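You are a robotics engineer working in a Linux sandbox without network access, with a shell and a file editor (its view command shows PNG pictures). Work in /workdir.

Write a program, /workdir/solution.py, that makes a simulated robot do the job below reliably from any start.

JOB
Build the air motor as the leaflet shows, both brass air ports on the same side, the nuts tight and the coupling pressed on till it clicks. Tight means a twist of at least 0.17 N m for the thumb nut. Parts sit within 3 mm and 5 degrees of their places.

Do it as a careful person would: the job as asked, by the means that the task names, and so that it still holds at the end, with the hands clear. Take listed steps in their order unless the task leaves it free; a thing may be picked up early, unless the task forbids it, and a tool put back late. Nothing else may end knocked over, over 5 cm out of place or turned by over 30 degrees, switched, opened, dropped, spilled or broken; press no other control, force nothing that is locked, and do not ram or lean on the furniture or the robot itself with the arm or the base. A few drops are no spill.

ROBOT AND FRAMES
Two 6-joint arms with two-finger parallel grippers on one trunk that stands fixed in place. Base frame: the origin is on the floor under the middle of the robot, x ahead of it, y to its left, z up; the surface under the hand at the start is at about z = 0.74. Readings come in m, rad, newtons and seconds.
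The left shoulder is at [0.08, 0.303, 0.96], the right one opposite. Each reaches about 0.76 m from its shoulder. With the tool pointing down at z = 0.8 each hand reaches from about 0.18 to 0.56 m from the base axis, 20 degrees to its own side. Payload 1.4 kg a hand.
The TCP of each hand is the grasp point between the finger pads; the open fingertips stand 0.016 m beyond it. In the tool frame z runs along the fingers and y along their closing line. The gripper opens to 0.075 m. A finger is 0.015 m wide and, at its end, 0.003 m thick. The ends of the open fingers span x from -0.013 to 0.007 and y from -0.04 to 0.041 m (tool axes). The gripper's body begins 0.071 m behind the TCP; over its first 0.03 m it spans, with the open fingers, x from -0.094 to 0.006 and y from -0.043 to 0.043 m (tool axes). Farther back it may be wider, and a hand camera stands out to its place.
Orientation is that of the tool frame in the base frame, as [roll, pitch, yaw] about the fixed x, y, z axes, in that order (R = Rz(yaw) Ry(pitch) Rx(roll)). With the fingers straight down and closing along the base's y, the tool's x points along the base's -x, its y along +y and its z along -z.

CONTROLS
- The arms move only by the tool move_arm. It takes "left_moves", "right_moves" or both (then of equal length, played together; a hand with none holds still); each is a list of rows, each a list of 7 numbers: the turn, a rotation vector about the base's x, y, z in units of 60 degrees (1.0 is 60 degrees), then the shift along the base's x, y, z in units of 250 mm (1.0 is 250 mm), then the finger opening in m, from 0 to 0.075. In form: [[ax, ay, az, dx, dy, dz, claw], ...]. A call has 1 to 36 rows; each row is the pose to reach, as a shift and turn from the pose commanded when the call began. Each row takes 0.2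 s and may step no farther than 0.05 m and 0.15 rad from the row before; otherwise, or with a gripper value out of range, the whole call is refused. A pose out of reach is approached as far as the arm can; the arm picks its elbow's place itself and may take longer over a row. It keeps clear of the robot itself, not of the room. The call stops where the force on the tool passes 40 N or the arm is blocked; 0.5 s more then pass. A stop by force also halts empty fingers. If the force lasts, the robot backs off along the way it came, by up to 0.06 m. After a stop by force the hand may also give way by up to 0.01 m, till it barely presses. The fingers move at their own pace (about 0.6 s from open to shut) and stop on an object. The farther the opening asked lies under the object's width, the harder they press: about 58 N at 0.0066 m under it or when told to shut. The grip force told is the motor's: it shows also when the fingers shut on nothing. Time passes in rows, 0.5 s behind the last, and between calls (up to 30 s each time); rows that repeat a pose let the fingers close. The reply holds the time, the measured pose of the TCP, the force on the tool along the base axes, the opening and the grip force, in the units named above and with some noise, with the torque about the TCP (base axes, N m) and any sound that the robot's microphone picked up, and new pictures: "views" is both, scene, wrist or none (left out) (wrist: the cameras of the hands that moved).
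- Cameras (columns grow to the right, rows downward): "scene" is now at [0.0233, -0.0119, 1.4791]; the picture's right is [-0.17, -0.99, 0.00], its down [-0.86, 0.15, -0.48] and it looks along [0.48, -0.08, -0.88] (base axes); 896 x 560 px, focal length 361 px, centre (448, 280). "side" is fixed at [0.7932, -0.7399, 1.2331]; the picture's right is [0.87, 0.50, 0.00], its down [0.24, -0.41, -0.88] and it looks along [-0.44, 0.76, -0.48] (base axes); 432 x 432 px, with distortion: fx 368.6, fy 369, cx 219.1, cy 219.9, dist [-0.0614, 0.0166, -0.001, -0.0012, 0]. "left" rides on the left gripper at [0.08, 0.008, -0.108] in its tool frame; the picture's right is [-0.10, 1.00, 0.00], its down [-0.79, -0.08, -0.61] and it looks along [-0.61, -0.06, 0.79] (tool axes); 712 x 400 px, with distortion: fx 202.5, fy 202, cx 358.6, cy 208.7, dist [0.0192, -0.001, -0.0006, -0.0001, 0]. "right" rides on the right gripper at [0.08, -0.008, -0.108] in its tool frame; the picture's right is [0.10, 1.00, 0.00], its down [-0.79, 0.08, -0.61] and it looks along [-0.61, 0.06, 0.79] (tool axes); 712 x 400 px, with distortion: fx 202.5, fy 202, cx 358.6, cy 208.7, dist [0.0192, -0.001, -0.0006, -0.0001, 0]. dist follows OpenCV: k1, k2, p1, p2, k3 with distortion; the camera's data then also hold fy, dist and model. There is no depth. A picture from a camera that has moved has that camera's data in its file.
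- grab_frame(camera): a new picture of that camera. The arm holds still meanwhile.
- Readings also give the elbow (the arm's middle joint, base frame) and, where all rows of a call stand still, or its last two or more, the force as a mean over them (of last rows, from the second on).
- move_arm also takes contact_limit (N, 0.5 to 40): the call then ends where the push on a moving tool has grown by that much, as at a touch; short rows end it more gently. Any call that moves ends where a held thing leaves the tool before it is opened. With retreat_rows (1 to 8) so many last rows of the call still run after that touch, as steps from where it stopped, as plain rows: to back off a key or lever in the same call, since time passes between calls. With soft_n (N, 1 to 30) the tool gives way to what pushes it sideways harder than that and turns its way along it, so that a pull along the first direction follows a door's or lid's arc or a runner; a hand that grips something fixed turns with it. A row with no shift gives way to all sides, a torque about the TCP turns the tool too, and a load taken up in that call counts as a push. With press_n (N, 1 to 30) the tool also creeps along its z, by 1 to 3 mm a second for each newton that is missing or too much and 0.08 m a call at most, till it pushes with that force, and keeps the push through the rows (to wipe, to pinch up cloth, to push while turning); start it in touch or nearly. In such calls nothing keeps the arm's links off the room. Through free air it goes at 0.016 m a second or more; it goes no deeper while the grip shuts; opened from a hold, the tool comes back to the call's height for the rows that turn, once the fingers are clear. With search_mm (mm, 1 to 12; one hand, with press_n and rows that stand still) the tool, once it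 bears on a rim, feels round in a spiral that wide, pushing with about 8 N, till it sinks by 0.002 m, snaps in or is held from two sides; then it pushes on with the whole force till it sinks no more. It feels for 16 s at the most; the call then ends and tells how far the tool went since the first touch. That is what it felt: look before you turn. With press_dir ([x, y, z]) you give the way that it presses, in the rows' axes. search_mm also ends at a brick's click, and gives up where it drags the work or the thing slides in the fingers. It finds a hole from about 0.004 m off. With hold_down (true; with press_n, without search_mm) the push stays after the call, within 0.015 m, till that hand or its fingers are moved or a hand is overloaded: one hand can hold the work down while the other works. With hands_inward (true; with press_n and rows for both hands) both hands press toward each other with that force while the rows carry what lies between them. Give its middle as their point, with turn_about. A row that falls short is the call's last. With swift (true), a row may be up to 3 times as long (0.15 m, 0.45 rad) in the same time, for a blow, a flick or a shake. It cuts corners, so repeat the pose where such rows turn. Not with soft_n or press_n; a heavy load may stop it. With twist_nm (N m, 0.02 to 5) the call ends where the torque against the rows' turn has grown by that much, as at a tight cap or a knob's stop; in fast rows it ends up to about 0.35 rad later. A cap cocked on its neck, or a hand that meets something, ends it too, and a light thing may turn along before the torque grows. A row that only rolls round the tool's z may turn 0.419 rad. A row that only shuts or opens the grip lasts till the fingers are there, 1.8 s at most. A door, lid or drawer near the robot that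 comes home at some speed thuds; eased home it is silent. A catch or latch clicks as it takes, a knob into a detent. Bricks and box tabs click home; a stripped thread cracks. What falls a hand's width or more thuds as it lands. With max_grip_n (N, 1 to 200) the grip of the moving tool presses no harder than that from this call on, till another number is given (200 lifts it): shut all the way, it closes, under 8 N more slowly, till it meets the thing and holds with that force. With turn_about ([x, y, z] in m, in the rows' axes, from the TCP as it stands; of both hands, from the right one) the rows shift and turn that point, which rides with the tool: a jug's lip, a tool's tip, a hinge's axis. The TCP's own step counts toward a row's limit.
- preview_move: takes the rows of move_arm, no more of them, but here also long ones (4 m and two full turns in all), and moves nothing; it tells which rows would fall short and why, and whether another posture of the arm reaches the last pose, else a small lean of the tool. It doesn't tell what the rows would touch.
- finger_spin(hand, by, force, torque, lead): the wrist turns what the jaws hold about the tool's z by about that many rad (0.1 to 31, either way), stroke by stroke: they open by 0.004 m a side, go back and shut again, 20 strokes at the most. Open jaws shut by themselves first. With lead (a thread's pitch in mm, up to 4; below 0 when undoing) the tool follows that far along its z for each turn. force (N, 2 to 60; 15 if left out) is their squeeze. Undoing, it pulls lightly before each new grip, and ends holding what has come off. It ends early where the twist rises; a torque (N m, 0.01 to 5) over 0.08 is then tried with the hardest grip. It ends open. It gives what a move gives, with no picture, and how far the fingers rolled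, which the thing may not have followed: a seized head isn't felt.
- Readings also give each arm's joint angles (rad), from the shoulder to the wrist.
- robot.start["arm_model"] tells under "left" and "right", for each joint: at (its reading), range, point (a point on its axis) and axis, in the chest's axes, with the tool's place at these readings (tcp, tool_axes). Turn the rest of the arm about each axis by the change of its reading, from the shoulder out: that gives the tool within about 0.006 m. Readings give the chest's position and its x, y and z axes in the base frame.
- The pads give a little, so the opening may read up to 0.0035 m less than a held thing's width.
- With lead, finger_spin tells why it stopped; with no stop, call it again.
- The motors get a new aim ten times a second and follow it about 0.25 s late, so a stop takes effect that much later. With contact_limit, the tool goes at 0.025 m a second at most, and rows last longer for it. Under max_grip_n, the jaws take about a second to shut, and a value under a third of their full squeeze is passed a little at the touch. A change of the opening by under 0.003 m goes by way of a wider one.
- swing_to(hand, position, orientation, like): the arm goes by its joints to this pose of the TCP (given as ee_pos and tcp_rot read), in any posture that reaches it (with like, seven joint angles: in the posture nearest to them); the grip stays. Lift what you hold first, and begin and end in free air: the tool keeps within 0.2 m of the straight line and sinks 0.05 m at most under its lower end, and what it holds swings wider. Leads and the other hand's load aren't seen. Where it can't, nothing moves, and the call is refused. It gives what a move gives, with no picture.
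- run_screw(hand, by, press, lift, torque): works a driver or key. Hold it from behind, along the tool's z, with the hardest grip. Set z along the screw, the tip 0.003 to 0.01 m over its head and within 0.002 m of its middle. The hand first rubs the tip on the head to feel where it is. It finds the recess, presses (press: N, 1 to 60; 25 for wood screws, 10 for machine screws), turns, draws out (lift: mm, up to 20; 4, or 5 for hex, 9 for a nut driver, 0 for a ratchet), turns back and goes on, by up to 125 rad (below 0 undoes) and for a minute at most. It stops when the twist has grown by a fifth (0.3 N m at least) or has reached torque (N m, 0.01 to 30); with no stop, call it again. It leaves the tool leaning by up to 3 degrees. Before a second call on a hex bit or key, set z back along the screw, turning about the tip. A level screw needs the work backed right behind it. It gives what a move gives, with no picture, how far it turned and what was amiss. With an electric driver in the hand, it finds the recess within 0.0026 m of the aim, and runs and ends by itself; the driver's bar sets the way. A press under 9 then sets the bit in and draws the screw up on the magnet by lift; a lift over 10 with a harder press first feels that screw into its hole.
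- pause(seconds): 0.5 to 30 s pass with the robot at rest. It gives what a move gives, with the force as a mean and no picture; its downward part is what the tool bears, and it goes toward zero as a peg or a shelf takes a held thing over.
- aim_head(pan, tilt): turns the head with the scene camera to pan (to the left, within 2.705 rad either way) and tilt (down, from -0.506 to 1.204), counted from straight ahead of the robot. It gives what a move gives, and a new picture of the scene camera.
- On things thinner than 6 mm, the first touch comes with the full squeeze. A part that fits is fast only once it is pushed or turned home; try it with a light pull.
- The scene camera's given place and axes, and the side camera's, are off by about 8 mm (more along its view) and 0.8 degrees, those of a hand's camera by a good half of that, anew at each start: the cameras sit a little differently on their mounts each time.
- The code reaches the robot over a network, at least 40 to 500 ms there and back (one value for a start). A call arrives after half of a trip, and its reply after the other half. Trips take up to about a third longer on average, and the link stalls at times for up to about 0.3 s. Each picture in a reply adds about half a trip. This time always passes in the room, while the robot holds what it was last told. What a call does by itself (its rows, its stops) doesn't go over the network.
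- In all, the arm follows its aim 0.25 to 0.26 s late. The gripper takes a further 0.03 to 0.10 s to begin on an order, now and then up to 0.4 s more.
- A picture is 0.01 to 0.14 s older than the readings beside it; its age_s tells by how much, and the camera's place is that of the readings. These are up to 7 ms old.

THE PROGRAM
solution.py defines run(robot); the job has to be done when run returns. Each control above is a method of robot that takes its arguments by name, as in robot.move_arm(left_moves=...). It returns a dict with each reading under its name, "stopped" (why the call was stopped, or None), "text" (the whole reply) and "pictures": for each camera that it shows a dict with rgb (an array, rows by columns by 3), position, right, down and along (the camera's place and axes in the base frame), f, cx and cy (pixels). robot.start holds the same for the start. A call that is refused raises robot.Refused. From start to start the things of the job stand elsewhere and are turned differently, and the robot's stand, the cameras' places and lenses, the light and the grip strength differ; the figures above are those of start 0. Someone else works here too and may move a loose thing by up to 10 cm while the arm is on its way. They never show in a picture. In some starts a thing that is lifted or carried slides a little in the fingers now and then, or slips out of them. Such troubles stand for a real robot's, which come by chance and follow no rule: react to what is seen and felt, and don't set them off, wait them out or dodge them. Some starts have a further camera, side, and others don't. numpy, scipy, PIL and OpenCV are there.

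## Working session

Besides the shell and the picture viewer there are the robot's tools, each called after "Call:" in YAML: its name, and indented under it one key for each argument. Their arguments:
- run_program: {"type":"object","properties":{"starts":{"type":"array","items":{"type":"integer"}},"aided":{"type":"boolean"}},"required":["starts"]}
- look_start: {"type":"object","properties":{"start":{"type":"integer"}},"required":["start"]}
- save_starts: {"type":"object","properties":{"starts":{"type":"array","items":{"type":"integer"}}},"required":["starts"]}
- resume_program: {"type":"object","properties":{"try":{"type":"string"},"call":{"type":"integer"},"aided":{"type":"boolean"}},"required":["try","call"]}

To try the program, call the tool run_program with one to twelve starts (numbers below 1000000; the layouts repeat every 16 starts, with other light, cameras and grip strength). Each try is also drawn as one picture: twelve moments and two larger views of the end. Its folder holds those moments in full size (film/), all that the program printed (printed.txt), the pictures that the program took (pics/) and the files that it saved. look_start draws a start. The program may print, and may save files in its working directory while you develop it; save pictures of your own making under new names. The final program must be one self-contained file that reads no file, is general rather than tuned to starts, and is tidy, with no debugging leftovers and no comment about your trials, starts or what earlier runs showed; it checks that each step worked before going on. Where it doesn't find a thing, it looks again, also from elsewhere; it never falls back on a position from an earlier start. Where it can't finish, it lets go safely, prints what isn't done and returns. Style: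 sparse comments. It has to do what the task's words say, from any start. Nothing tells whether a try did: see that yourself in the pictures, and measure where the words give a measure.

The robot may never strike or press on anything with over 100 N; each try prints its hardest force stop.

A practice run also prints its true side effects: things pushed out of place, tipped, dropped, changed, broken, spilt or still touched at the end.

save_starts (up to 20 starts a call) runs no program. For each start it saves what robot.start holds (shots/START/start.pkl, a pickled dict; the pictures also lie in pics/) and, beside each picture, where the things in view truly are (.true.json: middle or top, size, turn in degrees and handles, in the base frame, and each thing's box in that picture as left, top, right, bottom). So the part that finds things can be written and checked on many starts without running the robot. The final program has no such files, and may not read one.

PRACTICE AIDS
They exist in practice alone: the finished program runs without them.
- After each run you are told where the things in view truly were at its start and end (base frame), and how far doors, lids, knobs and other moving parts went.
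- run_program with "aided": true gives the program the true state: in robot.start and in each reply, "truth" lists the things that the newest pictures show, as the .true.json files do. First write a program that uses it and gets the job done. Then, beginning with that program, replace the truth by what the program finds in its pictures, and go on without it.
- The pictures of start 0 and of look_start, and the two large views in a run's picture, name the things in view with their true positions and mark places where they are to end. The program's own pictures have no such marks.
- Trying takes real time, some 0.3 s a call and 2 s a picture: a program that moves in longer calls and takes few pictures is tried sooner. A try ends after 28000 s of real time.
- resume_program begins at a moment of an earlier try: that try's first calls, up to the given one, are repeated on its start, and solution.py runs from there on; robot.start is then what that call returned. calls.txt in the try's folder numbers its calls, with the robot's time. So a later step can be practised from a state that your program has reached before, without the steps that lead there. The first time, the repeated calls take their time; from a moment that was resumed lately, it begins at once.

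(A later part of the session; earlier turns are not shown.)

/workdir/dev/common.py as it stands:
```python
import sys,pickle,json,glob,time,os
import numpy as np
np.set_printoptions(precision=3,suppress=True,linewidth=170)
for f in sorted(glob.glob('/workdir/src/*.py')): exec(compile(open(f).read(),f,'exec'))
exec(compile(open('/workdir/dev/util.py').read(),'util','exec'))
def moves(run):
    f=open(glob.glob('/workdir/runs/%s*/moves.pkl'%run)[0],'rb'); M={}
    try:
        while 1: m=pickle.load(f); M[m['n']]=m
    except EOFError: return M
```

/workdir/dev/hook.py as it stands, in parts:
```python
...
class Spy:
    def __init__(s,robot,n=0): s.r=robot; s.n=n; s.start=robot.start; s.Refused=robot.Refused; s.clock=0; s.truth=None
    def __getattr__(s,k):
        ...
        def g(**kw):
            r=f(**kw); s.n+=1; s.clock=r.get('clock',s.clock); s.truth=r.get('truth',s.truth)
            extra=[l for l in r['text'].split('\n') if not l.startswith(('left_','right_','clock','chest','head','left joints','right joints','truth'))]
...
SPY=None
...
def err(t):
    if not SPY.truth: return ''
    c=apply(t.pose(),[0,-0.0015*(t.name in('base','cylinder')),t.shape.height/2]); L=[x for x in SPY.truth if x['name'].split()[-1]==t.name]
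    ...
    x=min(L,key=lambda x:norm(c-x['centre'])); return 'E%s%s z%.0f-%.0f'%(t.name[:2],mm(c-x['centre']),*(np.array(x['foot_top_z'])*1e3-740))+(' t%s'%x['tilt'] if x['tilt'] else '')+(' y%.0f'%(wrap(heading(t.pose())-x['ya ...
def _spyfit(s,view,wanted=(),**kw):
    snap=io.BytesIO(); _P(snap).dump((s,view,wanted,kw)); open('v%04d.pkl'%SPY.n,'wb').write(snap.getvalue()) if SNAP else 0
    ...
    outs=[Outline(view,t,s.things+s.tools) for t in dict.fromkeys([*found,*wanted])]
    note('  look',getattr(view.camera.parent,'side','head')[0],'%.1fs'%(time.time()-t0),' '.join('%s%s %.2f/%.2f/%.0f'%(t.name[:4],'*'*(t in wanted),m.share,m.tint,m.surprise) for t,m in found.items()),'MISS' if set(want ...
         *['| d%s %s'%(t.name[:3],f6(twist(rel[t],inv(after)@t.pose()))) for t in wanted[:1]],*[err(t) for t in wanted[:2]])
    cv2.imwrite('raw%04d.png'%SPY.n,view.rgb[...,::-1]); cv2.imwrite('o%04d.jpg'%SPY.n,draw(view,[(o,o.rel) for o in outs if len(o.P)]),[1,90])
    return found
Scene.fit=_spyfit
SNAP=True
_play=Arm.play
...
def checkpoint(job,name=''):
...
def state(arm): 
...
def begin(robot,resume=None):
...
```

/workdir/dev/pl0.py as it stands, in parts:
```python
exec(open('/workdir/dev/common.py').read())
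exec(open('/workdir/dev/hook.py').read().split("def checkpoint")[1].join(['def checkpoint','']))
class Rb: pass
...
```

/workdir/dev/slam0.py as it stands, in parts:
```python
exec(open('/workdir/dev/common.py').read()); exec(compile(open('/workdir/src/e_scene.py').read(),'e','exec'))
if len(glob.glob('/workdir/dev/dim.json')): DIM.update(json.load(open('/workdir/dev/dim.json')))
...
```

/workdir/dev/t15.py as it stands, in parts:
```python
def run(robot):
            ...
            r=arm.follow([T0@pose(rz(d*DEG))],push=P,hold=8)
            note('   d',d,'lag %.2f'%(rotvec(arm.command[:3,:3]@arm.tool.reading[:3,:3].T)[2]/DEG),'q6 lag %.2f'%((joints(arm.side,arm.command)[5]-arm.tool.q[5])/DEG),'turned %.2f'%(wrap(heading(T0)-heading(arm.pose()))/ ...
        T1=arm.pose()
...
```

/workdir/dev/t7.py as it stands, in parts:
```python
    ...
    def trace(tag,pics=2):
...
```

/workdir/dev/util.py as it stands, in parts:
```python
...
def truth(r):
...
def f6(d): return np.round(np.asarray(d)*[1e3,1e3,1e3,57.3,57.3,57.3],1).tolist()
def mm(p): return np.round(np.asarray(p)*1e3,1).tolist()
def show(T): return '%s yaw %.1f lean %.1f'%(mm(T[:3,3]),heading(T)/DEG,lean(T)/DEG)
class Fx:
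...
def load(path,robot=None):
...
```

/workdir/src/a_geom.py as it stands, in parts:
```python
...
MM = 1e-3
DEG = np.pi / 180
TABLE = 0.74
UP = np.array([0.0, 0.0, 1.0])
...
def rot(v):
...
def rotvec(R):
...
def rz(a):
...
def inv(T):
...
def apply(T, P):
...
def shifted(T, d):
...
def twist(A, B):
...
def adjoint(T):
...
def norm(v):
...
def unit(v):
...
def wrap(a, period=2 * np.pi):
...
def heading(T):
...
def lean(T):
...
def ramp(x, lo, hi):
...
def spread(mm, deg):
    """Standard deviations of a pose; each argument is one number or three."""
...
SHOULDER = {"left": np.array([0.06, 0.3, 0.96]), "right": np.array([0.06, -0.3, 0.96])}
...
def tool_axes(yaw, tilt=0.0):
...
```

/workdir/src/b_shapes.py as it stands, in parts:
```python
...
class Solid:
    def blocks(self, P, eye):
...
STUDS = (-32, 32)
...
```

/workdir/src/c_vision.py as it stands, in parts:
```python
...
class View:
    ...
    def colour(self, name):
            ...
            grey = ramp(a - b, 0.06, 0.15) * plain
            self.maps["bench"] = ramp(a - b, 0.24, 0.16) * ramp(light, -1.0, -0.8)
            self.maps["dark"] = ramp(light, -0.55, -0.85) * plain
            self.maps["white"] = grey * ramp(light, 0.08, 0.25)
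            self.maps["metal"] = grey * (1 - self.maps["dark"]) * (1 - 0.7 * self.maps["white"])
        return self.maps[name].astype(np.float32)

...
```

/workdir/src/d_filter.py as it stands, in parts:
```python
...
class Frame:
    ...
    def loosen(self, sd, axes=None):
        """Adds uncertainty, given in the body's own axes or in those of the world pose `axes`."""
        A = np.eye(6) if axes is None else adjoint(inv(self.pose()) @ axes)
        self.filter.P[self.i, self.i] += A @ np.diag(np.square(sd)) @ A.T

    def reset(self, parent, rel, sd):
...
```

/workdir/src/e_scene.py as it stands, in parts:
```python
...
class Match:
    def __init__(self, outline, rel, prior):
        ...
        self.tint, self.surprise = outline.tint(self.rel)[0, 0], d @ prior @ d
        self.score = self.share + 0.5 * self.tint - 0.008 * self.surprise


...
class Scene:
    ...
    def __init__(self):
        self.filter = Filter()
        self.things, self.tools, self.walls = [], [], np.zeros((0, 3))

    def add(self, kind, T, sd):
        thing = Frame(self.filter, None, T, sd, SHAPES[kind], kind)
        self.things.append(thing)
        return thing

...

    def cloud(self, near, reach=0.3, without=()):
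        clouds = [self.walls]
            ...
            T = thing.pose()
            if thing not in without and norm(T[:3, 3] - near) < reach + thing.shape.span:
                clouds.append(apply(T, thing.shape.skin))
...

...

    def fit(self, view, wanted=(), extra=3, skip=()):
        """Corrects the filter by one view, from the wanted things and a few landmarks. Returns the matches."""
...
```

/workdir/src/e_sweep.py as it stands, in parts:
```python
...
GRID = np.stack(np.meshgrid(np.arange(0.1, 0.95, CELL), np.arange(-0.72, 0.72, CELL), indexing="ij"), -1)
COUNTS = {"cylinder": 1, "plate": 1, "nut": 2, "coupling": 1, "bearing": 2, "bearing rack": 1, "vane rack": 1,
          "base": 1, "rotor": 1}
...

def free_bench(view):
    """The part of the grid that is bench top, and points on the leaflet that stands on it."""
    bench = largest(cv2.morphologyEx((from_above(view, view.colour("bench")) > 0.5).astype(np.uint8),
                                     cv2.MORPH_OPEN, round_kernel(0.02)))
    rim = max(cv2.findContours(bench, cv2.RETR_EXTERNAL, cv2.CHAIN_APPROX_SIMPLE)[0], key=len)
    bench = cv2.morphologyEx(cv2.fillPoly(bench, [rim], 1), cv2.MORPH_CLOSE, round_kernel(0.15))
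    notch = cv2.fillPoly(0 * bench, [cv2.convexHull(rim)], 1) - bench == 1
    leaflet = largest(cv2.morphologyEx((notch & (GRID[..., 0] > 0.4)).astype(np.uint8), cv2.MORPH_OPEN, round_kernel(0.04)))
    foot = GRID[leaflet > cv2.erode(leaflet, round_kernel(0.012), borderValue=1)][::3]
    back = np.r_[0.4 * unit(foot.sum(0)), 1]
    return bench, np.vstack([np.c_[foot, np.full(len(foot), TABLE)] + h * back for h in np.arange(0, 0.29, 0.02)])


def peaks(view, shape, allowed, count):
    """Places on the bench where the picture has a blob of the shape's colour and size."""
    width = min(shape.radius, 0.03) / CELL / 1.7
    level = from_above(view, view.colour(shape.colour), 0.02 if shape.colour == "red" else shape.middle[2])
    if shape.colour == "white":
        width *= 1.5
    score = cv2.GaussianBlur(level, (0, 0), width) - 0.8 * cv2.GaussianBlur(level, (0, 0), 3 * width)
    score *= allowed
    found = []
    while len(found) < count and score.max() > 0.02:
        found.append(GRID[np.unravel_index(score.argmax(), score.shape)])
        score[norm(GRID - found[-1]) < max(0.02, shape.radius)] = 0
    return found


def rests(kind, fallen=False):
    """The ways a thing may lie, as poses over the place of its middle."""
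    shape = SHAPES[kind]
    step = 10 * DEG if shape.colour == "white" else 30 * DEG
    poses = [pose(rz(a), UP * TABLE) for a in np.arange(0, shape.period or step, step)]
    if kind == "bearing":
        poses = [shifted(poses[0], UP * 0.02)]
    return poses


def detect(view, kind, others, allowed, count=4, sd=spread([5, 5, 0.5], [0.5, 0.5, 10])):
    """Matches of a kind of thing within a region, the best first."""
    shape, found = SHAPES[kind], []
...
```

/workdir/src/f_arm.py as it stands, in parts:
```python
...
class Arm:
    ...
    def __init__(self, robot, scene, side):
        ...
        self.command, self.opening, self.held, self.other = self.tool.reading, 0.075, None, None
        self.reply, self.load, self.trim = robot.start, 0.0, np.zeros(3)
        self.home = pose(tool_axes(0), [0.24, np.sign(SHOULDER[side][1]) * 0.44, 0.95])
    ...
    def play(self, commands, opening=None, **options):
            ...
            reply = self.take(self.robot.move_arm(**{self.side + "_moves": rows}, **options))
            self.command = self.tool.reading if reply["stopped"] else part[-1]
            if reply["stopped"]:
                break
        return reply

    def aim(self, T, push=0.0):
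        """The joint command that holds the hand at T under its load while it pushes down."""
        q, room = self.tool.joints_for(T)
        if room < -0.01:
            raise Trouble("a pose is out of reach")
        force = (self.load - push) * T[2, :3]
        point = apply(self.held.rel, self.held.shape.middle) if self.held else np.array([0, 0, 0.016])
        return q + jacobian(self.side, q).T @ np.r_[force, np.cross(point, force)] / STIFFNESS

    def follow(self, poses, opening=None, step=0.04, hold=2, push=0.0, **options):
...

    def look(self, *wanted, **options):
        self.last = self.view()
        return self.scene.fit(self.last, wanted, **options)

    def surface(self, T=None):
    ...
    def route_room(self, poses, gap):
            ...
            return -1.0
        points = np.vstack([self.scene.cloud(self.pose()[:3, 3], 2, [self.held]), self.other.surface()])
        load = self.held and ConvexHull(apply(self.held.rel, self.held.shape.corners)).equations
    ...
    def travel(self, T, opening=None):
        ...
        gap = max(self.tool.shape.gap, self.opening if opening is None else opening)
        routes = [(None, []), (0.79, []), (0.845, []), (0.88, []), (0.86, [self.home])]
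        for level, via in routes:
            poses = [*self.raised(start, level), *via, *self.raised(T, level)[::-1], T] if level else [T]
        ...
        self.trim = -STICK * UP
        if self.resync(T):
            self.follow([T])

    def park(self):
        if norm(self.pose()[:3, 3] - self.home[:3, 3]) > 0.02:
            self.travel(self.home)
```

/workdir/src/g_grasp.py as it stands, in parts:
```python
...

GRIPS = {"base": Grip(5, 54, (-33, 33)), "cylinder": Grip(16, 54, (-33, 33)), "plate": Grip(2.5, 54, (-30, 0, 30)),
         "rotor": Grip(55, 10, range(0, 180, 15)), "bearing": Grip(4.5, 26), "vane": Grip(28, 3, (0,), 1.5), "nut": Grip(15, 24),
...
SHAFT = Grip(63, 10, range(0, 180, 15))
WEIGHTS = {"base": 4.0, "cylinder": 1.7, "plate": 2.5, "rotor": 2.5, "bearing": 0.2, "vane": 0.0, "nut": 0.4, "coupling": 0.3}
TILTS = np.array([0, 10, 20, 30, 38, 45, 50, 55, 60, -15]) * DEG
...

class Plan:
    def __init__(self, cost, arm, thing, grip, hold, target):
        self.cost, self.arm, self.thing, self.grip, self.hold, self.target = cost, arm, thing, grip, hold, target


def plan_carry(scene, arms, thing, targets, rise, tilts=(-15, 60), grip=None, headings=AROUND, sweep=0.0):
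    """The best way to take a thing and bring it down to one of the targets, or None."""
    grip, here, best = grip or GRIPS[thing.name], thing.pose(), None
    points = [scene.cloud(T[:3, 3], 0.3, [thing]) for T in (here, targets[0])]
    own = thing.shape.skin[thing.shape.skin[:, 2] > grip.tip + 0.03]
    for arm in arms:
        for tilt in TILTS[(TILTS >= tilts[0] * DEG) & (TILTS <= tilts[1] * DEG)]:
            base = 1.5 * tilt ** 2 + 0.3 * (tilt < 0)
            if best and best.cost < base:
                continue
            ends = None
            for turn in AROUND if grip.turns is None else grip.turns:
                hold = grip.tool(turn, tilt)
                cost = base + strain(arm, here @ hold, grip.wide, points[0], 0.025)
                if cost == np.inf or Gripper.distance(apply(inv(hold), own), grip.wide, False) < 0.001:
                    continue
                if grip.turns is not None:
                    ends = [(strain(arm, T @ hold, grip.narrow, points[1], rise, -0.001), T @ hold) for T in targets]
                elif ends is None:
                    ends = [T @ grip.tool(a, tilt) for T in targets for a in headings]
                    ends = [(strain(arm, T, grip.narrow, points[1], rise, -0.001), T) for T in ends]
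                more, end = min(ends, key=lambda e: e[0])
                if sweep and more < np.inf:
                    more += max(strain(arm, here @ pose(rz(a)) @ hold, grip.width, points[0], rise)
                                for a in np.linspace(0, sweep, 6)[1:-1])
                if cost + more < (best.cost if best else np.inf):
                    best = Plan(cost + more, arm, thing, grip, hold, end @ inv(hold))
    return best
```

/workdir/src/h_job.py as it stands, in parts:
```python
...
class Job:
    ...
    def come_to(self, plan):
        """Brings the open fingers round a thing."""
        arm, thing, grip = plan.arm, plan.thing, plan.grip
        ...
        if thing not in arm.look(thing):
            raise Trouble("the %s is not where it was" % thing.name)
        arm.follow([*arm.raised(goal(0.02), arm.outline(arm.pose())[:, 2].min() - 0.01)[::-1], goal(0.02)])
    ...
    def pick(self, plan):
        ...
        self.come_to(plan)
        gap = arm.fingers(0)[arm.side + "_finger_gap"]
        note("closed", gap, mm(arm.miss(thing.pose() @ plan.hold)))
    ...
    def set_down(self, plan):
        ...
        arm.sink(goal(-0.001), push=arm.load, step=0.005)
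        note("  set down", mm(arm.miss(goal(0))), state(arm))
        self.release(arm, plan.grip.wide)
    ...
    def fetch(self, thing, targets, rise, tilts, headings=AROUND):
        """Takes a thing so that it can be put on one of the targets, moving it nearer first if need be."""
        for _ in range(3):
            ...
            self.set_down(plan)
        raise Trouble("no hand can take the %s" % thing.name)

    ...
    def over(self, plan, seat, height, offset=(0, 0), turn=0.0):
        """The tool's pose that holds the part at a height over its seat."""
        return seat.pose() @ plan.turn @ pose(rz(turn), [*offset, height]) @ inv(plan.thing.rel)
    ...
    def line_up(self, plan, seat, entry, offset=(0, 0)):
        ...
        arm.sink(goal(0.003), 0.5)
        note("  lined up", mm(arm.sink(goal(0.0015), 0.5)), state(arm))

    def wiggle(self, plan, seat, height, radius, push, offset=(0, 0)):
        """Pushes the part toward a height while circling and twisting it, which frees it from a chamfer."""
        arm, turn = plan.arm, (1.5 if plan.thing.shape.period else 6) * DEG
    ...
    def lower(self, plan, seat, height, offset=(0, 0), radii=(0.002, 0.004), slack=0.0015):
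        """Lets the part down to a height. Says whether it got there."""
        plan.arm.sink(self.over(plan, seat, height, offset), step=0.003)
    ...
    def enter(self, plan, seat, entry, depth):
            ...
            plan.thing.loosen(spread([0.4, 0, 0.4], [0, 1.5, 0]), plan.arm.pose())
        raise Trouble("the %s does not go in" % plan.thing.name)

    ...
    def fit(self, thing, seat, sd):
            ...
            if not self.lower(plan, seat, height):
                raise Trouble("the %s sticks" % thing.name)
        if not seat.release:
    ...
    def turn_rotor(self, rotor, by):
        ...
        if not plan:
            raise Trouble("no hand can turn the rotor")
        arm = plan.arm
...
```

View /workdir/w/a.png

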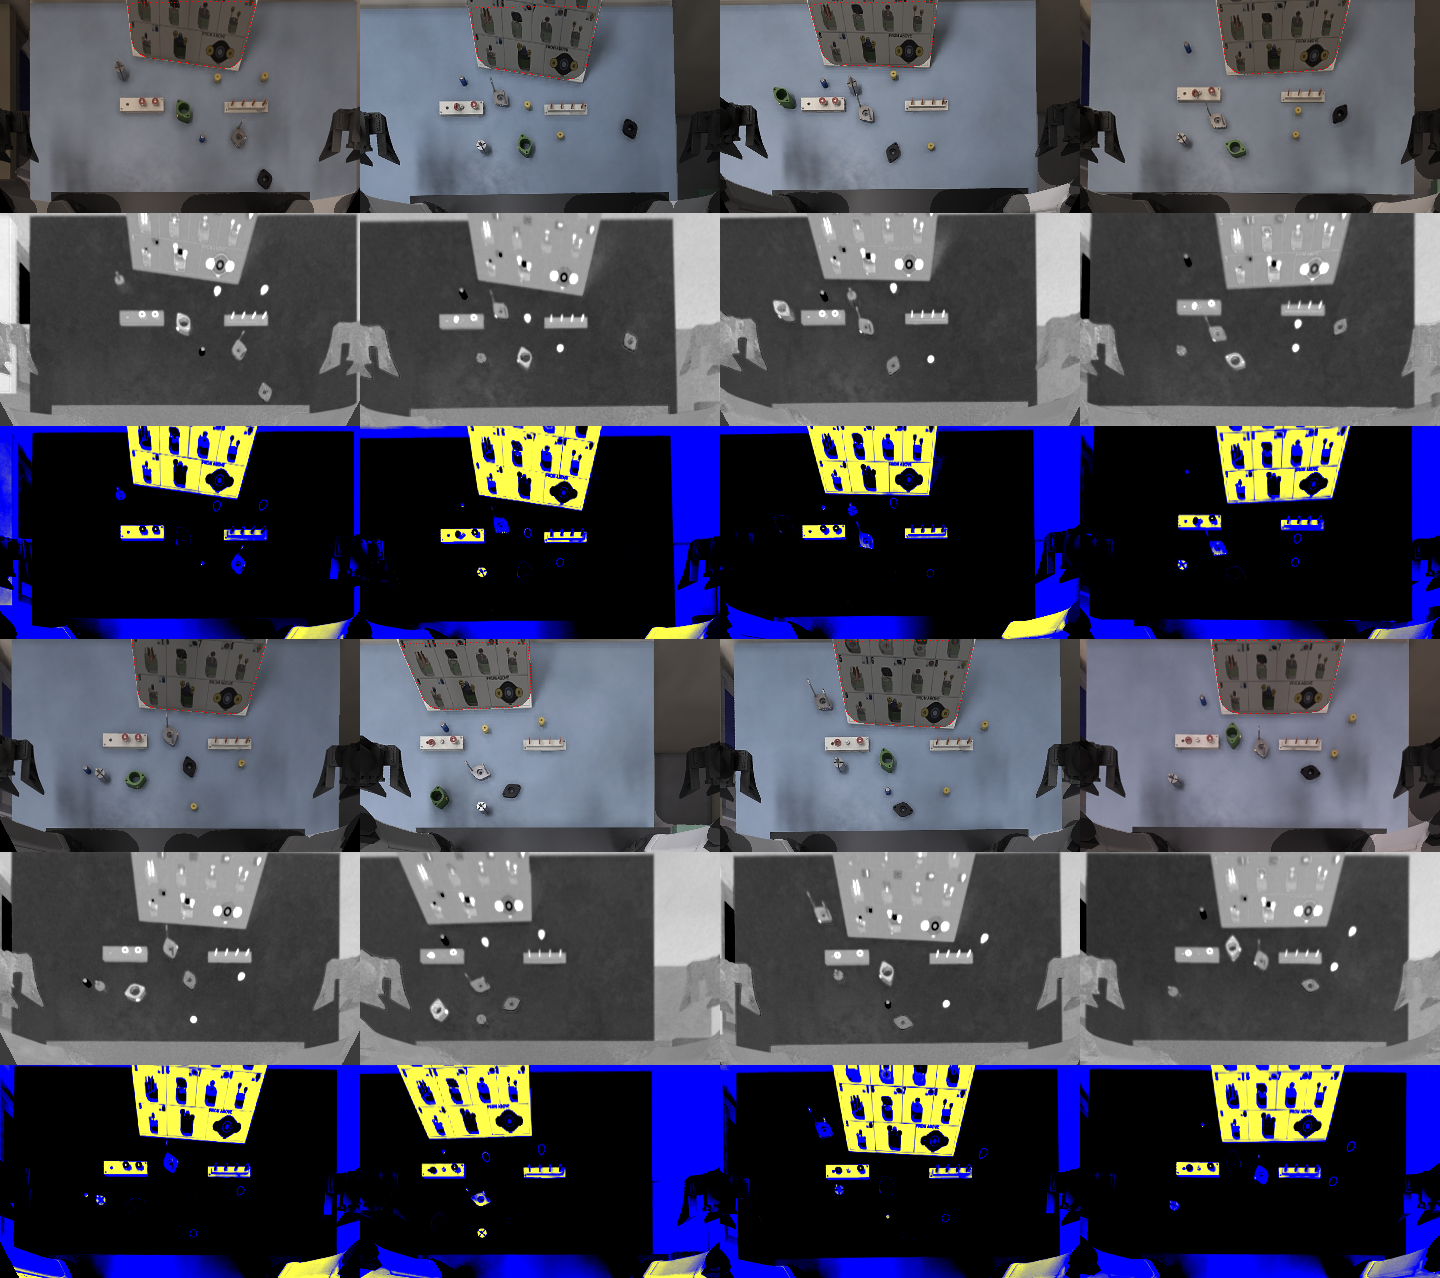

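```bash
cd /workdir; python3 - <<'EOF'
p='/workdir/src/e_sweep.py'; s=open(p).read()
a=s.index('def free_bench'); 
s=s[:a]+'''def free_bench(view):
    """The part of the grid that is bench top, and points on the leaflet that stands on it."""
    bench = (from_above(view, view.colour("bench")) > 0.5).astype(np.uint8)
    bench = largest(cv2.morphologyEx(bench, cv2.MORPH_OPEN, round_kernel(0.012)))
    rim = max(cv2.findContours(bench, cv2.RETR_EXTERNAL, cv2.CHAIN_APPROX_SIMPLE)[0], key=len)
    bench = cv2.fillPoly(bench, [rim], 1)
    notch = (cv2.fillPoly(0 * bench, [cv2.convexHull(rim)], 1) > bench) & (GRID[..., 0] > 0.4)
    notch = cv2.morphologyEx(notch.astype(np.uint8), cv2.MORPH_OPEN, round_kernel(0.06))
    leaflet = largest(notch * cv2.dilate((from_above(view, view.colour("white")) > 0.5).astype(np.uint8), round_kernel(0.1)))
    foot = GRID[leaflet > cv2.erode(leaflet, round_kernel(0.012), borderValue=1)][::3]
    back = np.r_[0.4 * unit(foot.sum(0)), 1]
    walls = np.vstack([np.c_[foot, np.full(len(foot), TABLE)] + h * back for h in np.arange(0, 0.29, 0.02)])
    return cv2.morphologyEx(bench, cv2.MORPH_CLOSE, round_kernel(0.12)) > leaflet, walls


def peaks(view, shape, others, allowed, count):
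    """Places on the bench where the picture has a blob of the shape's colour and size."""
    plain = shape.colour in ("metal", "white")
    image = view.colour("grey" if plain else shape.colour)
    for other in others:
        if isinstance(other.shape, Shape) and (plain or other.shape.colour == shape.colour):
            for blob in other.shape.blobs:
                rim = cv2.convexHull(np.round(view.project(apply(other.pose(), blob))).astype(np.int32))
                cv2.polylines(cv2.fillConvexPoly(image, rim, 0), [rim], True, 0, 3)
    level = from_above(view, image, 0.022 if shape.colour == "red" else min(shape.middle[2], 0.03)) * allowed
    width = min(shape.radius, 0.06) / CELL / 1.6
    score = (cv2.GaussianBlur(level, (0, 0), width) - 0.7 * cv2.GaussianBlur(level, (0, 0), 3 * width)) * allowed
    found = []
    while len(found) < count and score.max() > 0.04:
        found.append(GRID[np.unravel_index(score.argmax(), score.shape)])
        score[norm(GRID - found[-1]) < max(0.02, 1.2 * shape.radius)] = 0
    return found


def rests(kind, fallen=False):
    """The ways a thing may lie, as poses over the place of its middle."""
    shape = SHAPES[kind]
    step = 15 * DEG if shape.colour == "white" else 30 * DEG
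    poses = [pose(rz(a), UP * TABLE) for a in np.arange(0, shape.period or step, step)]
    if kind == "bearing":
        poses = [shifted(poses[0], UP * 0.02)]
    return poses


def detect(view, kind, others, allowed, count=4):
    """Matches of a kind of thing within a region, the best first."""
    shape, found = SHAPES[kind], []
    sd = spread([max(4, shape.radius / MM / 8)] * 2 + [0.5], [0.5, 0.5, 4 if shape.colour == "white" else 9])
    body = Frame(Filter(), None, np.eye(4), sd, shape, kind)
    for x, y in peaks(view, shape, others, allowed, count):
        match = locate(view, body, others, np.diag(sd ** 2), [shifted(T, [x, y, 0]) for T in rests(kind)])
        if match:
            match.place = view.camera.pose() @ match.rel
            found.append(match)
    return sorted(found, key=lambda m: -m.score)
'''
open(p,'w').write(s)
p='/workdir/src/c_vision.py'; s=open(p).read()
s=s.replace('''self.maps["bench"] = ramp(a - b, 0.24, 0.16) * ramp(light, -1.0, -0.8)''','''self.maps["bench"] = ramp(a - b, 0.16, 0.1)''')
s=s.replace('''            self.maps["metal"] = grey * (1 - self.maps["dark"]) * (1 - 0.7 * self.maps["white"])''','''            self.maps["grey"] = grey * (1 - self.maps["dark"])
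            self.maps["metal"] = self.maps["grey"] * (1 - 0.7 * self.maps["white"])''')
open(p,'w').write(s)
EOF
cat > dev/sd2.py <<'EOF'
exec(open('/workdir/dev/common.py').read())
for f in sorted(glob.glob('runs/%s*/scene.pkl'%sys.argv[1])):
    d=pickle.load(open(f,'rb')); v=View(d['pic'],Fx(told_pose(d['pic']))); T=truth(d); t0=time.time()
    bench,walls=free_bench(v); others=[]; out=[]
    for kind,n in COUNTS.items():
        ms=detect(v,kind,others,bench,n+2); s=kind[:3]+':'
        for i,m in enumerate(ms):
            L=T.get(kind) or T[kind.split()[0]]; t=min(L,key=lambda t:norm(m.place[:2,3]-t['centre'][:2])); e=norm(m.place[:2,3]-t['centre'][:2])
            s+=' %s%.2f/%.2f(%d%s)'%('*'*(i<n),m.share,m.tint,e*1e3,',%d'%(wrap(heading(m.place)-t['yaw']*DEG,SHAPES[kind].period)/DEG) if SHAPES[kind].period and i<n else '')
        out.append(s); others+=[Fx(m.place,SHAPES[kind]) for m in ms[:n]]
    print(f[5:17],'%.1fs'%(time.time()-t0),len(walls)); print('   ',' | '.join(out))
EOF
python3 dev/sd2.py 029
```

```text
029_start160 8.4s 1695
    cyl: *0.92/0.78(3,0) 0.28/0.23(46) 0.21/0.24(43) | pla: *0.27/0.48(405,-13) 0.20/0.57(1004) 0.20/0.41(446) | nut: *0.89/0.70(5) *0.80/0.70(3) 0.89/0.69(5) 0.81/0.70(3) | cou: *0.87/0.44(4) | bea: *0.80/0.55(2) *0.78/0.56(1) 0.78/0.56(1) 0.77/0.59(2) | bea: *0.84/0.61(4,90) 0.54/0.21(359) 0.15/0.00(929) | van: *0.83/0.28(14,0) 0.39/0.00(838) 0.15/0.00(590) | bas: *0.16/0.38(746,81) 0.15/0.36(951) 0.06/0.34(737) | rot: *0.16/0.65(1004,11) 0.24/0.36(881) 0.13/0.45(607)
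029_start161 8.3s 1755
    cyl: *0.77/0.65(12,-8) 0.45/0.16(39) 0.24/0.19(40) | pla: *0.44/0.50(1031,-20) 0.39/0.47(1076) 0.26/0.40(1069) | nut: *0.89/0.65(14) *0.86/0.71(11) 0.89/0.66(15) 0.52/0.47(19) | cou: *0.92/0.50(17) 0.91/0.52(17) 0.91/0.52(17) | bea: *0.87/0.53(13) *0.80/0.50(16) 0.87/0.52(12) 0.68/0.45(10) | bea: *0.42/0.16(528,-98) 0.50/-0.09(424) 0.36/0.18(586) | van: *0.55/-0.07(622,0) 0.45/-0.09(471) 0.32/-0.00(766) | bas: *0.20/0.41(592,-163) 0.18/0.40(726) 0.17/0.41(623) | rot: *0.65/0.65(186,2) 0.44/0.26(196) 0.21/0.38(739)
029_start162 8.1s 1725
    cyl: *0.80/0.81(2,5) 0.56/0.62(15) 0.28/0.31(45) | pla: *0.93/0.89(3,0) 0.55/0.53(585) 0.40/0.64(558) | nut: *0.91/0.75(4) *0.93/0.69(3) 0.60/0.65(2) 0.57/0.67(10) | cou: *0.93/0.51(1) 0.92/0.52(1) 0.92/0.52(0) | bea: *0.88/0.56(5) *0.83/0.58(4) 0.79/0.54(7) 0.49/0.32(15) | bea: *0.54/-0.05(532,90) 0.47/-0.05(475) 0.43/-0.03(597) | van: *0.77/0.43(19,0) 0.56/0.63(362) 0.52/-0.11(657) | bas: *0.40/0.27(228,-102) 0.32/0.44(541) 0.19/0.43(567) | rot: *0.56/0.32(119,44) 0.15/0.43(643) 0.12/0.35(635)
029_start163 8.2s 1230
    cyl: *0.81/0.70(14,-8) 0.34/0.23(35) 0.28/0.20(57) | pla: *0.29/0.42(1025,-26) 0.26/0.52(1015) 0.30/0.46(1056) | nut: *0.83/0.66(16) *0.79/0.66(15) 0.85/0.63(16) 0.46/0.46(23) | cou: *0.89/0.42(20) 0.88/0.42(17) 0.21/0.03(386) | bea: *0.79/0.53(11) *0.77/0.50(16) 0.75/0.48(18) 0.64/0.30(21) | bea: *0.61/0.21(366,89) 0.32/-0.01(564) 0.26/-0.00(585) | van: *0.55/0.65(348,0) 0.36/-0.00(871) 0.33/-0.00(873) | bas: *0.90/0.68(14,0) 0.26/0.30(580) 0.17/0.37(719) | rot: *0.86/0.40(12,-1) 0.20/0.32(454) 0.19/0.31(517)
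029_start164 8.6s 1230
    cyl: *0.74/0.73(15,7) 0.25/0.25(21) 0.22/0.22(55) | pla: *0.46/0.51(663,-45) 0.34/0.36(771) 0.20/0.36(790) | nut: *0.86/0.74(11) *0.79/0.79(12) 0.86/0.73(11) 0.46/0.11(242) | cou: *0.88/0.51(17) 0.38/0.41(6) 0.13/0.03(428) | bea: *0.83/0.55(19) *0.81/0.56(21) 0.60/0.55(27) 0.59/0.54(25) | bea: *0.86/0.61(23,97) 0.45/-0.00(547) 0.23/0.00(666) | van: *0.78/0.47(12,0) 0.50/0.12(922) 0.21/-0.00(973) | bas: *0.29/0.38(773,28) 0.29/0.41(723) 0.14/0.37(796) | rot: *0.72/0.45(17,8) 0.23/0.46(572) 0.19/0.37(478)
029_start165 8.1s 1740
    cyl: *0.94/0.76(15,0) 0.37/0.32(36) 0.36/0.19(44) | pla: *0.93/0.84(12,1) 0.57/0.55(475) 0.44/0.57(444) | nut: *0.91/0.61(10) *0.89/0.61(13) 0.89/0.59(14) 0.54/0.11(309) | cou: *0.91/0.49(16) 0.89/0.52(15) 0.59/0.41(32) | bea: *0.86/0.58(19) *0.85/0.49(13) 0.83/0.60(20) 0.85/0.51(14) | bea: *0.67/0.37(366,-89) 0.41/0.20(512) 0.51/-0.12(582) | van: *0.54/0.69(338,-1) 0.45/0.22(719) 0.43/0.08(802) | bas: *0.26/0.43(604,-171) 0.26/0.40(692) 0.26/0.40(665) | rot: *0.57/0.43(144,14) 0.41/0.11(429) 0.34/0.18(443)
029_start166 8.4s 1995
    cyl: *0.96/0.75(3,0) 0.48/0.28(28) 0.28/0.27(47) | pla: *0.42/0.64(625,74) 0.50/0.48(651) 0.38/0.51(742) | nut: *0.94/0.71(5) *0.84/0.74(2) 0.94/0.69(5) 0.84/0.76(2) | cou: *0.93/0.48(4) 0.75/0.47(5) 0.28/0.03(630) | bea: *0.89/0.58(7) *0.87/0.60(7) 0.87/0.60(7) 0.86/0.57(7) | bea: *0.92/0.61(27,92) 0.65/0.29(350) 0.35/0.01(646) | van: *0.81/0.39(16,0) 0.48/-0.09(921) 0.33/-0.01(964) | bas: *0.27/0.39(262,-146) 0.18/0.31(486) 0.13/0.36(458) | rot: *0.31/0.43(460,-31) 0.27/0.39(513) 0.24/0.42(496)
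029_start167 8.0s 1830
    cyl: *0.91/0.74(5,0) 0.42/0.20(53) 0.42/0.23(32) | pla: *0.46/0.54(794,73) 0.23/0.54(942) 0.25/0.49(963) | nut: *0.83/0.66(1) *0.85/0.59(0) 0.82/0.62(1) 0.80/0.66(1) | cou: *0.85/0.43(7) 0.48/0.43(11) 0.34/0.03(473) | bea: *0.78/0.52(7) *0.76/0.51(10) 0.43/0.42(9) 0.60/0.05(423) | bea: *0.40/-0.05(751,89) 0.35/-0.00(833) 0.31/-0.00(625) | van: *0.77/0.34(17,0) 0.57/0.65(349) 0.28/-0.00(927) | bas: *0.26/0.41(821,-168) 0.18/0.40(713) 0.16/0.36(844) | rot: *0.52/0.73(365,-41) 0.40/0.30(156) 0.39/0.26(189)
```

```bash
cd /workdir; python3 - <<'EOF'
p='/workdir/src/e_sweep.py'; s=open(p).read()
s=s.replace('''    notch = (cv2.fillPoly(0 * bench, [cv2.convexHull(rim)], 1) > bench) & (GRID[..., 0] > 0.4)
''','''    whole = cv2.fillPoly(0 * bench, [cv2.convexHull(rim)], 1)
    notch = (whole > bench) & (GRID[..., 0] > 0.4)
''')
s=s.replace('''    return cv2.morphologyEx(bench, cv2.MORPH_CLOSE, round_kernel(0.12)) > leaflet, walls
''','''    bench = whole * cv2.morphologyEx(bench, cv2.MORPH_CLOSE, round_kernel(0.1), borderValue=0) > leaflet
    return cv2.erode(bench.astype(np.uint8), round_kernel(0.02)), walls


def in_picture(view, region):
    """The pixels that show a region of the grid."""
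    uv = np.stack(np.meshgrid(*(np.arange(1.5, n, 4) for n in view.size)), -1)
    cell = ((view.on_plane(uv, TABLE)[..., :2] - GRID[0, 0]) / CELL).astype(np.float32)
    return cv2.resize(cv2.remap(region.astype(np.float32), cell[..., 1], cell[..., 0], cv2.INTER_LINEAR), view.size)
''')
s=s.replace('''    image = view.colour("grey" if plain else shape.colour)
''','''    image = view.colour("grey" if plain else shape.colour) * in_picture(view, allowed)
''')
s=s.replace('''min(shape.middle[2], 0.03)) * allowed''','''min(shape.middle[2], 0.03))''')
s=s.replace('''    found = []
    while len(found) < count and score.max() > 0.04:''','''    score *= score >= cv2.dilate(score, round_kernel(shape.radius + 0.01))
    found, least = [], max(0.04, 0.2 * score.max())
    while len(found) < count and score.max() > least:''')
open(p,'w').write(s)
EOF
python3 dev/sd2.py 029
```

```text
029_start160 7.8s 1695
    cyl: *0.92/0.78(3,0) | pla: *0.87/0.91(6,0) 0.37/0.47(371) 0.21/0.56(1003) | nut: *0.89/0.70(5) *0.80/0.70(3) | cou: *0.87/0.44(4) | bea: *0.80/0.55(2) *0.78/0.56(1) | bea: *0.84/0.61(4,90) 0.54/0.21(359) 0.27/-0.02(348) | van: *0.83/0.28(14,0) 0.36/0.00(323) 0.23/-0.01(109) | bas: *0.63/0.73(2,-3) 0.41/0.27(540) 0.27/0.38(381) | rot: *0.76/0.43(1,-8) 0.24/0.36(881) 0.28/0.03(364)
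029_start161 7.1s 1755
    cyl: *0.77/0.65(12,-8) | pla: *0.86/0.89(8,1) 0.47/0.60(975) 0.55/0.21(413) | nut: *0.89/0.65(14) *0.86/0.71(11) | cou: *0.92/0.50(17) | bea: *0.87/0.53(13) *0.80/0.50(16) | bea: *0.83/0.58(13,-97) 0.69/0.35(349) 0.34/-0.00(95) | van: *0.87/0.47(18,0) 0.41/0.01(209) 0.24/0.10(321) | bas: *0.90/0.72(14,1) 0.52/0.17(500) 0.46/0.15(213) | rot: *0.86/0.27(14,1) 0.50/0.20(418)
029_start162 6.7s 1725
    cyl: *0.80/0.81(2,5) | pla: *0.93/0.89(3,0) 0.41/0.64(558) | nut: *0.91/0.75(4) *0.93/0.69(3) | cou: *0.93/0.51(1) | bea: *0.88/0.56(5) *0.83/0.58(4) | bea: *0.88/0.57(10,-89) 0.57/0.32(352) 0.36/0.06(98) | van: *0.77/0.43(19,0) 0.46/0.04(194) 0.38/-0.07(245) | bas: *0.90/0.69(2,0) 0.54/0.22(130) | rot: *0.83/0.40(3,11) 0.42/0.06(411) 0.25/0.16(379)
029_start163 6.6s 1230
    cyl: *0.81/0.70(14,-8) | pla: *0.87/0.88(18,0) 0.38/0.65(898) 0.33/0.52(325) | nut: *0.83/0.66(16) *0.79/0.66(15) | cou: *0.89/0.42(20) | bea: *0.79/0.53(11) *0.77/0.50(16) | bea: *0.76/0.48(14,-93) 0.61/0.21(366) 0.40/-0.02(117) | van: *0.84/0.29(12,0) 0.45/-0.02(281) 0.22/0.05(450) | bas: *0.90/0.68(14,0) 0.42/0.23(143) | rot: *0.86/0.40(12,-1) 0.45/0.07(295)
029_start164 7.2s 1230
    cyl: *0.74/0.73(15,7) | pla: *0.65/0.86(13,-9) 0.35/0.62(648) 0.25/0.59(513) | nut: *0.86/0.74(11) *0.79/0.79(12) 0.46/0.11(242) | cou: *0.88/0.51(17) | bea: *0.83/0.55(19) *0.81/0.56(21) | bea: *0.86/0.61(23,97) 0.57/0.34(344) 0.32/-0.08(117) | van: *0.78/0.47(12,0) 0.36/0.00(363) 0.34/-0.08(191) | bas: *0.80/0.71(15,179) 0.41/0.24(324) 0.28/0.25(641) | rot: *0.72/0.45(17,8) 0.22/0.35(861)
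029_start165 6.5s 1740
    cyl: *0.94/0.76(15,0) | pla: *0.93/0.84(12,1) 0.44/0.57(444) 0.36/0.51(524) | nut: *0.91/0.61(10) *0.89/0.61(13) 0.54/0.11(309) | cou: *0.91/0.49(16) | bea: *0.86/0.58(19) *0.85/0.49(13) | bea: *0.90/0.57(37,90) 0.66/0.37(365) 0.36/0.11(144) | van: *0.82/0.51(9,0) 0.33/0.13(219) 0.27/0.10(300) | bas: *0.92/0.49(13,179) 0.44/0.12(141) | rot: *0.79/0.25(13,11)
029_start166 7.4s 1995
    cyl: *0.96/0.75(3,0) | pla: *0.91/0.91(2,0) 0.42/0.64(625) 0.30/0.55(567) | nut: *0.94/0.71(5) *0.84/0.74(2) | cou: *0.93/0.48(4) | bea: *0.89/0.58(7) *0.87/0.60(7) | bea: *0.92/0.61(27,92) 0.65/0.29(350) 0.39/0.01(194) | van: *0.81/0.39(16,0) 0.44/0.01(494) 0.34/0.00(356) | bas: *0.91/0.68(8,-179) 0.52/0.19(243) 0.31/0.29(943) | rot: *0.85/0.41(7,0) 0.33/0.35(816) 0.46/0.08(375)
029_start167 6.5s 1830
    cyl: *0.91/0.74(5,0) | pla: *0.77/0.83(3,0) 0.31/0.66(780) 0.31/0.50(353) | nut: *0.83/0.66(1) *0.85/0.59(0) | cou: *0.85/0.43(7) | bea: *0.78/0.52(7) *0.76/0.51(10) | bea: *0.84/0.57(36,88) 0.53/0.26(356) 0.27/0.00(204) | van: *0.77/0.34(17,0) 0.34/0.09(65) 0.20/0.01(462) | bas: *0.80/0.74(5,-1) 0.38/0.28(368) | rot: *0.73/0.49(8,-1)
```

```bash
cd /workdir; cp -r src src_old1; python3 - <<'EOF'
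def sub(p,a,b,n=1):
    s=open(p).read(); assert a in s,(p,a); open(p,'w').write(s.replace(a,b,n))
# --- filter
sub('src/d_filter.py','''        A = np.eye(6) if axes is None else adjoint(inv(self.pose()) @ axes)
        self.filter.P[self.i, self.i] += A @ np.diag(np.square(sd)) @ A.T
''','''        self.filter.P[self.i, self.i] += self.variance(sd, axes)

    def variance(self, sd, axes=None):
        A = np.eye(6) if axes is None else adjoint(inv(self.pose()) @ axes)
        return A @ np.diag(np.square(sd)) @ A.T

    def turn(self, R):
        A, P = adjoint(pose(R.T)), self.filter.P
        P[self.i] = A @ P[self.i]
        P[:, self.i] = P[:, self.i] @ A.T
        self.rel = self.rel @ pose(R)

    def rides_on(self, other):
        return self is other or isinstance(self.parent, Frame) and self.parent.rides_on(other)
''')
# --- scene
sub('src/e_scene.py','''        self.score = self.share + 0.5 * self.tint - 0.008 * self.surprise
''','''        self.merit = self.share + 0.5 * self.tint
        self.score = self.merit - 0.008 * self.surprise
        self.place = outline.view.camera.pose() @ self.rel
''')
sub('src/e_sweep.py','''        if match:
            match.place = view.camera.pose() @ match.rel
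''','''        if match and match.share > 0.5 and match.score > 0.75 and all(
                norm(match.place[:3, 3] - m.place[:3, 3]) > 0.012 for m in found):
''')
sub('src/e_scene.py','''        self.things.append(thing)
''','''        thing.port = thing.nearest = 0.0
        self.things.append(thing)
''')
sub('src/e_scene.py','''    def cloud(self, near, reach=0.3, without=()):''','''    def cloud(self, near, reach=0.3, without=None):''')
sub('src/e_scene.py','''if thing not in without and norm''','''if not thing.rides_on(without) and norm''')
s=open('src/e_scene.py').read(); a=s.index('    def fit(self, view')
s=s[:a]+'''    def has_moved(self, view, thing, freedom):
        """Tries whether a thing is seen better with that much more variance, and if so grants it."""
        others, cov = self.things + self.tools, self.doubt(view.camera, thing)
        near = locate(view, thing, others, cov)
        if near is None or near.share > 0.85 and near.surprise < 8:
            return False
        wide = locate(view, thing, others, cov + freedom)
        d = twist(wide.outline.rel, wide.rel)
        odd = d @ np.linalg.solve(cov + np.diag(spread(0.3, 1) ** 2), d) > 12
        if odd and wide.share > 0.55 and wide.merit > max(0.68, near.merit + 0.05 - 0.004 * near.surprise):
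            note("  MOVED", thing.name, f6(d), "%.2f > %.2f" % (wide.merit, near.merit))
            self.filter.P[thing.i, thing.i] += freedom
            return True
        return False

    def fit(self, view, wanted=(), extra=3):
        """Corrects the filter by one view, from the wanted things and a few landmarks. Returns the matches."""
        filt, others, camera = self.filter, self.things + self.tools, view.camera
        ranked = []
        for thing in self.things:
            if thing in wanted or not isinstance(thing.parent, ToolFrame):
                C = apply(inv(camera.pose()) @ thing.pose(), thing.shape.middle)
                if C[2] > 0.02 and view.within(view.pixels(C), -40):
                    outline = Outline(view, thing, others)
                    if outline.seen > (0.08 if thing in wanted else 0.4):
                        ranked.append((outline.size * outline.seen * DISTINCT.get(thing.shape.colour, 1), thing))
        ranked = [thing for _, thing in sorted(ranked, key=lambda r: -r[0])]
        marks = [thing for thing in ranked if thing not in wanted][:extra]
        terms, P, found = [], filt.P, {}
        for thing in ranked:
            if thing in wanted or thing in marks:
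                cov = self.doubt(camera, thing, P)
                match = locate(view, thing, others, cov)
                least = (0.52 if thing in wanted else 0.65) + 0.2 * ramp(np.sqrt(np.trace(cov[:3, :3])), 0.004, 0.015)
                if match and match.share > 0.42 and match.score > least:
                    found[thing] = match
                    terms.append(term(filt, match.outline, match.rel, 1))
                    P = filt.solve(terms)
        outlines = [Outline(view, thing, others) for thing in found]
        for sigma in (1.3, 1, 1):
            terms = [term(filt, o, filt.between(camera, o.body)[0], sigma) for o in outlines if o.size > 4]
            filt.solve(terms)
        filt.commit(terms)
        for thing in found:
            if thing.name in PORTS:
                thing.port += self.port_sign(view, thing, 1) - self.port_sign(view, thing, -1)
        return found

    def port_sign(self, view, thing, side):
        """Brass seen on one flank of a part, less a share of what a port there would show, in square mm."""
        T, eye, (half, level) = thing.pose() @ pose(np.diag([side, side, 1])), view.camera.pose()[:3, 3], PORTS[thing.name]
        across = np.linspace(-half, half, 5)
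        P = apply(T, np.array(block(across, [-30.2], level + across) + block(across, [-29], [level + half + 1.2])) * MM)
        facing = unit(eye - P) @ T[:3, :3]
        area = np.r_[-facing[:25, 1] * 0.16 * half ** 2, facing[25:, 2] * half] * view.within(view.project(P))
        for other in self.things + self.tools:
            U = inv(T if other is thing else other.pose())
            area *= ~other.shape.blocks(apply(U, P), apply(U, eye))
        rim = view.project(apply(T, np.array(block((-8, 8), (-32, -25), (level - 8, level + 8))) * MM))
        mask = cv2.fillConvexPoly(np.zeros(view.size[::-1], np.uint8), cv2.convexHull(np.round(rim).astype(np.int32)), 1)
        expected, pixel = np.maximum(area, 0).sum(), apply(inv(view.camera.pose()), P[12])[2] / view.f[0] / MM
        brass = (view.colour("brass") * mask).sum() * pixel ** 2
        note("     port", thing.name, side, "brass %.0f expected %.0f pixel %.1f" % (brass, expected, pixel))
        return (min(brass, 0.7 * expected + 5) - 0.2 * expected) / max(pixel, 1)


DISTINCT = {"metal": 0.4, "orange": 0.5, "white": 0.15}
PORTS = {"base": (4, 8), "cylinder": (5, 20)}
'''
open('src/e_scene.py','w').write(s)
sub('src/c_vision.py','''            self.maps["bench"] =''','''            self.maps["brass"] = ramp(np.abs(wrap(hue + 72, 360)), 36, 26) * ramp(strength, 0.13, 0.25)
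            self.maps["bench"] =''')
# --- arm
sub('src/f_arm.py','''            self.command = self.tool.reading if reply["stopped"] else part[-1]
            if reply["stopped"]:
                break
        return reply
''','''            self.command = self.tool.reading if reply["stopped"] else part[-1]
            if self.held and self.tool.shape.gap < 0.45 * self.grip_gap:
                raise Trouble("the %s slipped out of the fingers" % self.let_go().name)
            if reply["stopped"] and "twist_nm" not in options:
                raise Trouble("the %s arm was stopped: %s" % (self.side, reply["stopped"]))
            if reply["stopped"]:
                break
        return reply

    def let_go(self):
        thing, self.held, self.load = self.held, None, 0.0
        thing.attach(self.scene.world)
        return thing
''')
sub('src/f_arm.py','''self.reply, self.load, self.trim = robot.start, 0.0, np.zeros(3)''','''self.reply, self.load, self.trim, self.grip_gap = robot.start, 0.0, np.zeros(3), 0.0''')
sub('src/e_scene.py','''        self.filter = Filter()
''','''        self.filter = Filter()
        self.world = Frame(self.filter, None, np.eye(4), np.zeros(6))
''')
sub('src/f_arm.py','''    def look(self, *wanted, **options):
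        self.last = self.view()
        return self.scene.fit(self.last, wanted, **options)
''','''    def look(self, *wanted, watch=None, **options):
        """Takes a picture and fits it. The held part may have slid, and the watched one may have been moved."""
        view = self.last = self.view()
        if self.held:
            T = self.pose()
            slide = self.held.variance(spread([0, 0, 4], 0), pose(None, T[:3, 3]))
            self.slid = self.scene.has_moved(view, self.held, slide + self.held.variance(spread([0.5, 0, 0.5], [0, 6, 0]), T))
        if watch:
            self.scene.has_moved(view, watch, watch.variance(spread([6, 6, 0], [0, 0, 8]), pose(None, watch.pose()[:3, 3])))
        return self.scene.fit(view, wanted, **options)
''')
sub('src/f_arm.py','''2, [self.held]), self''','''2, self.held), self''')
sub('src/f_arm.py','''        routes = [(None, []), (0.79, []), (0.845, []), (0.88, []), (0.86, [self.home])]
        for level, via in routes:''','''        routes = [(None, []), (0.835, []), (0.855, []), (0.88, []), (0.86, [self.home])]
        for level, via in routes[int(norm(T[:2, 3] - start[:2, 3]) > 0.04):]:''')
sub('src/f_arm.py','''        if self.resync(T):
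            self.follow([T])
''','''        if self.resync(T):
            self.follow([T])
        if norm(self.miss(T)) > 0.025:
            raise Trouble("the %s hand did not get to its place" % self.side)
''')
# --- grasp
s=open('src/g_grasp.py').read(); a=s.index('class Plan:')
s=s[:a]+'''class Plan:
    """Which arm takes which thing, the tool's pose on the thing, and the thing's pose at the end."""

    def __init__(self, cost, arm, thing, grip, hold, target):
        self.cost, self.arm, self.thing, self.grip, self.hold, self.target = cost, arm, thing, grip, hold, target


def plan_carry(scene, arms, thing, targets, rise, tilts=(-15, 60), grips=None, headings=AROUND, sweep=0.0, here=None):
    """The best way to take a thing and bring it down to one of the targets, or None."""
    here, best = thing.pose() if here is None else here, None
    points = [scene.cloud(T[:3, 3], 0.3, thing) for T in (here, targets[0])]
    skin = np.vstack([apply(inv(thing.pose()) @ t.pose(), t.shape.skin) for t in scene.things if t.rides_on(thing)])
    for grip in grips or GRIPS[thing.name]:
        own = skin[skin[:, 2] > grip.tip + 0.03]
        for tilt in TILTS[(TILTS >= tilts[0] * DEG) & (TILTS <= tilts[1] * DEG)]:
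            base = 1.5 * tilt ** 2 + 0.3 * (tilt < 0)
            for arm in arms if not best or best.cost > base + 0.4 else ():
                ends = None
                for turn in AROUND if grip.turns is None else grip.turns:
                    hold = grip.tool(turn, tilt)
                    cost = base + strain(arm, here @ hold, grip.wide, points[0], 0.025)
                    if cost == np.inf or Gripper.distance(apply(inv(hold), own), grip.wide, False) < 0.001:
                        continue
                    if grip.turns is not None:
                        ends = [(strain(arm, T @ hold, grip.narrow, points[1], rise, -0.001), T @ hold) for T in targets]
                    elif ends is None:
                        ends = [T @ grip.tool(a, tilt) for T in targets for a in headings]
                        ends = [(strain(arm, T, grip.narrow, points[1], rise, -0.001), T) for T in ends]
                    more, end = min(ends, key=lambda e: e[0])
                    if sweep and more < np.inf:
                        more += max(strain(arm, here @ pose(rz(a)) @ hold, grip.width, points[0], rise)
                                    for a in np.linspace(0, sweep, 6)[1:-1])
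                    if cost + more < (best.cost if best else np.inf):
                        best = Plan(cost + more, arm, thing, grip, hold, end @ inv(hold))
        if best:
            break
    return best
'''
a=s.index('GRIPS = {'); b=s.index('WEIGHTS =')
s=s[:a]+'''GRIPS = {"base": [Grip(5, 54, (-33, 33)), Grip(8, 54, (-33, 33))], "cylinder": [Grip(16, 54, (-33, 33))],
         "plate": [Grip(2.5, 54, (-30, 0, 30)), Grip(6, 54, (-30, 0, 30))], "rotor": [Grip(55, 10, range(0, 180, 15))],
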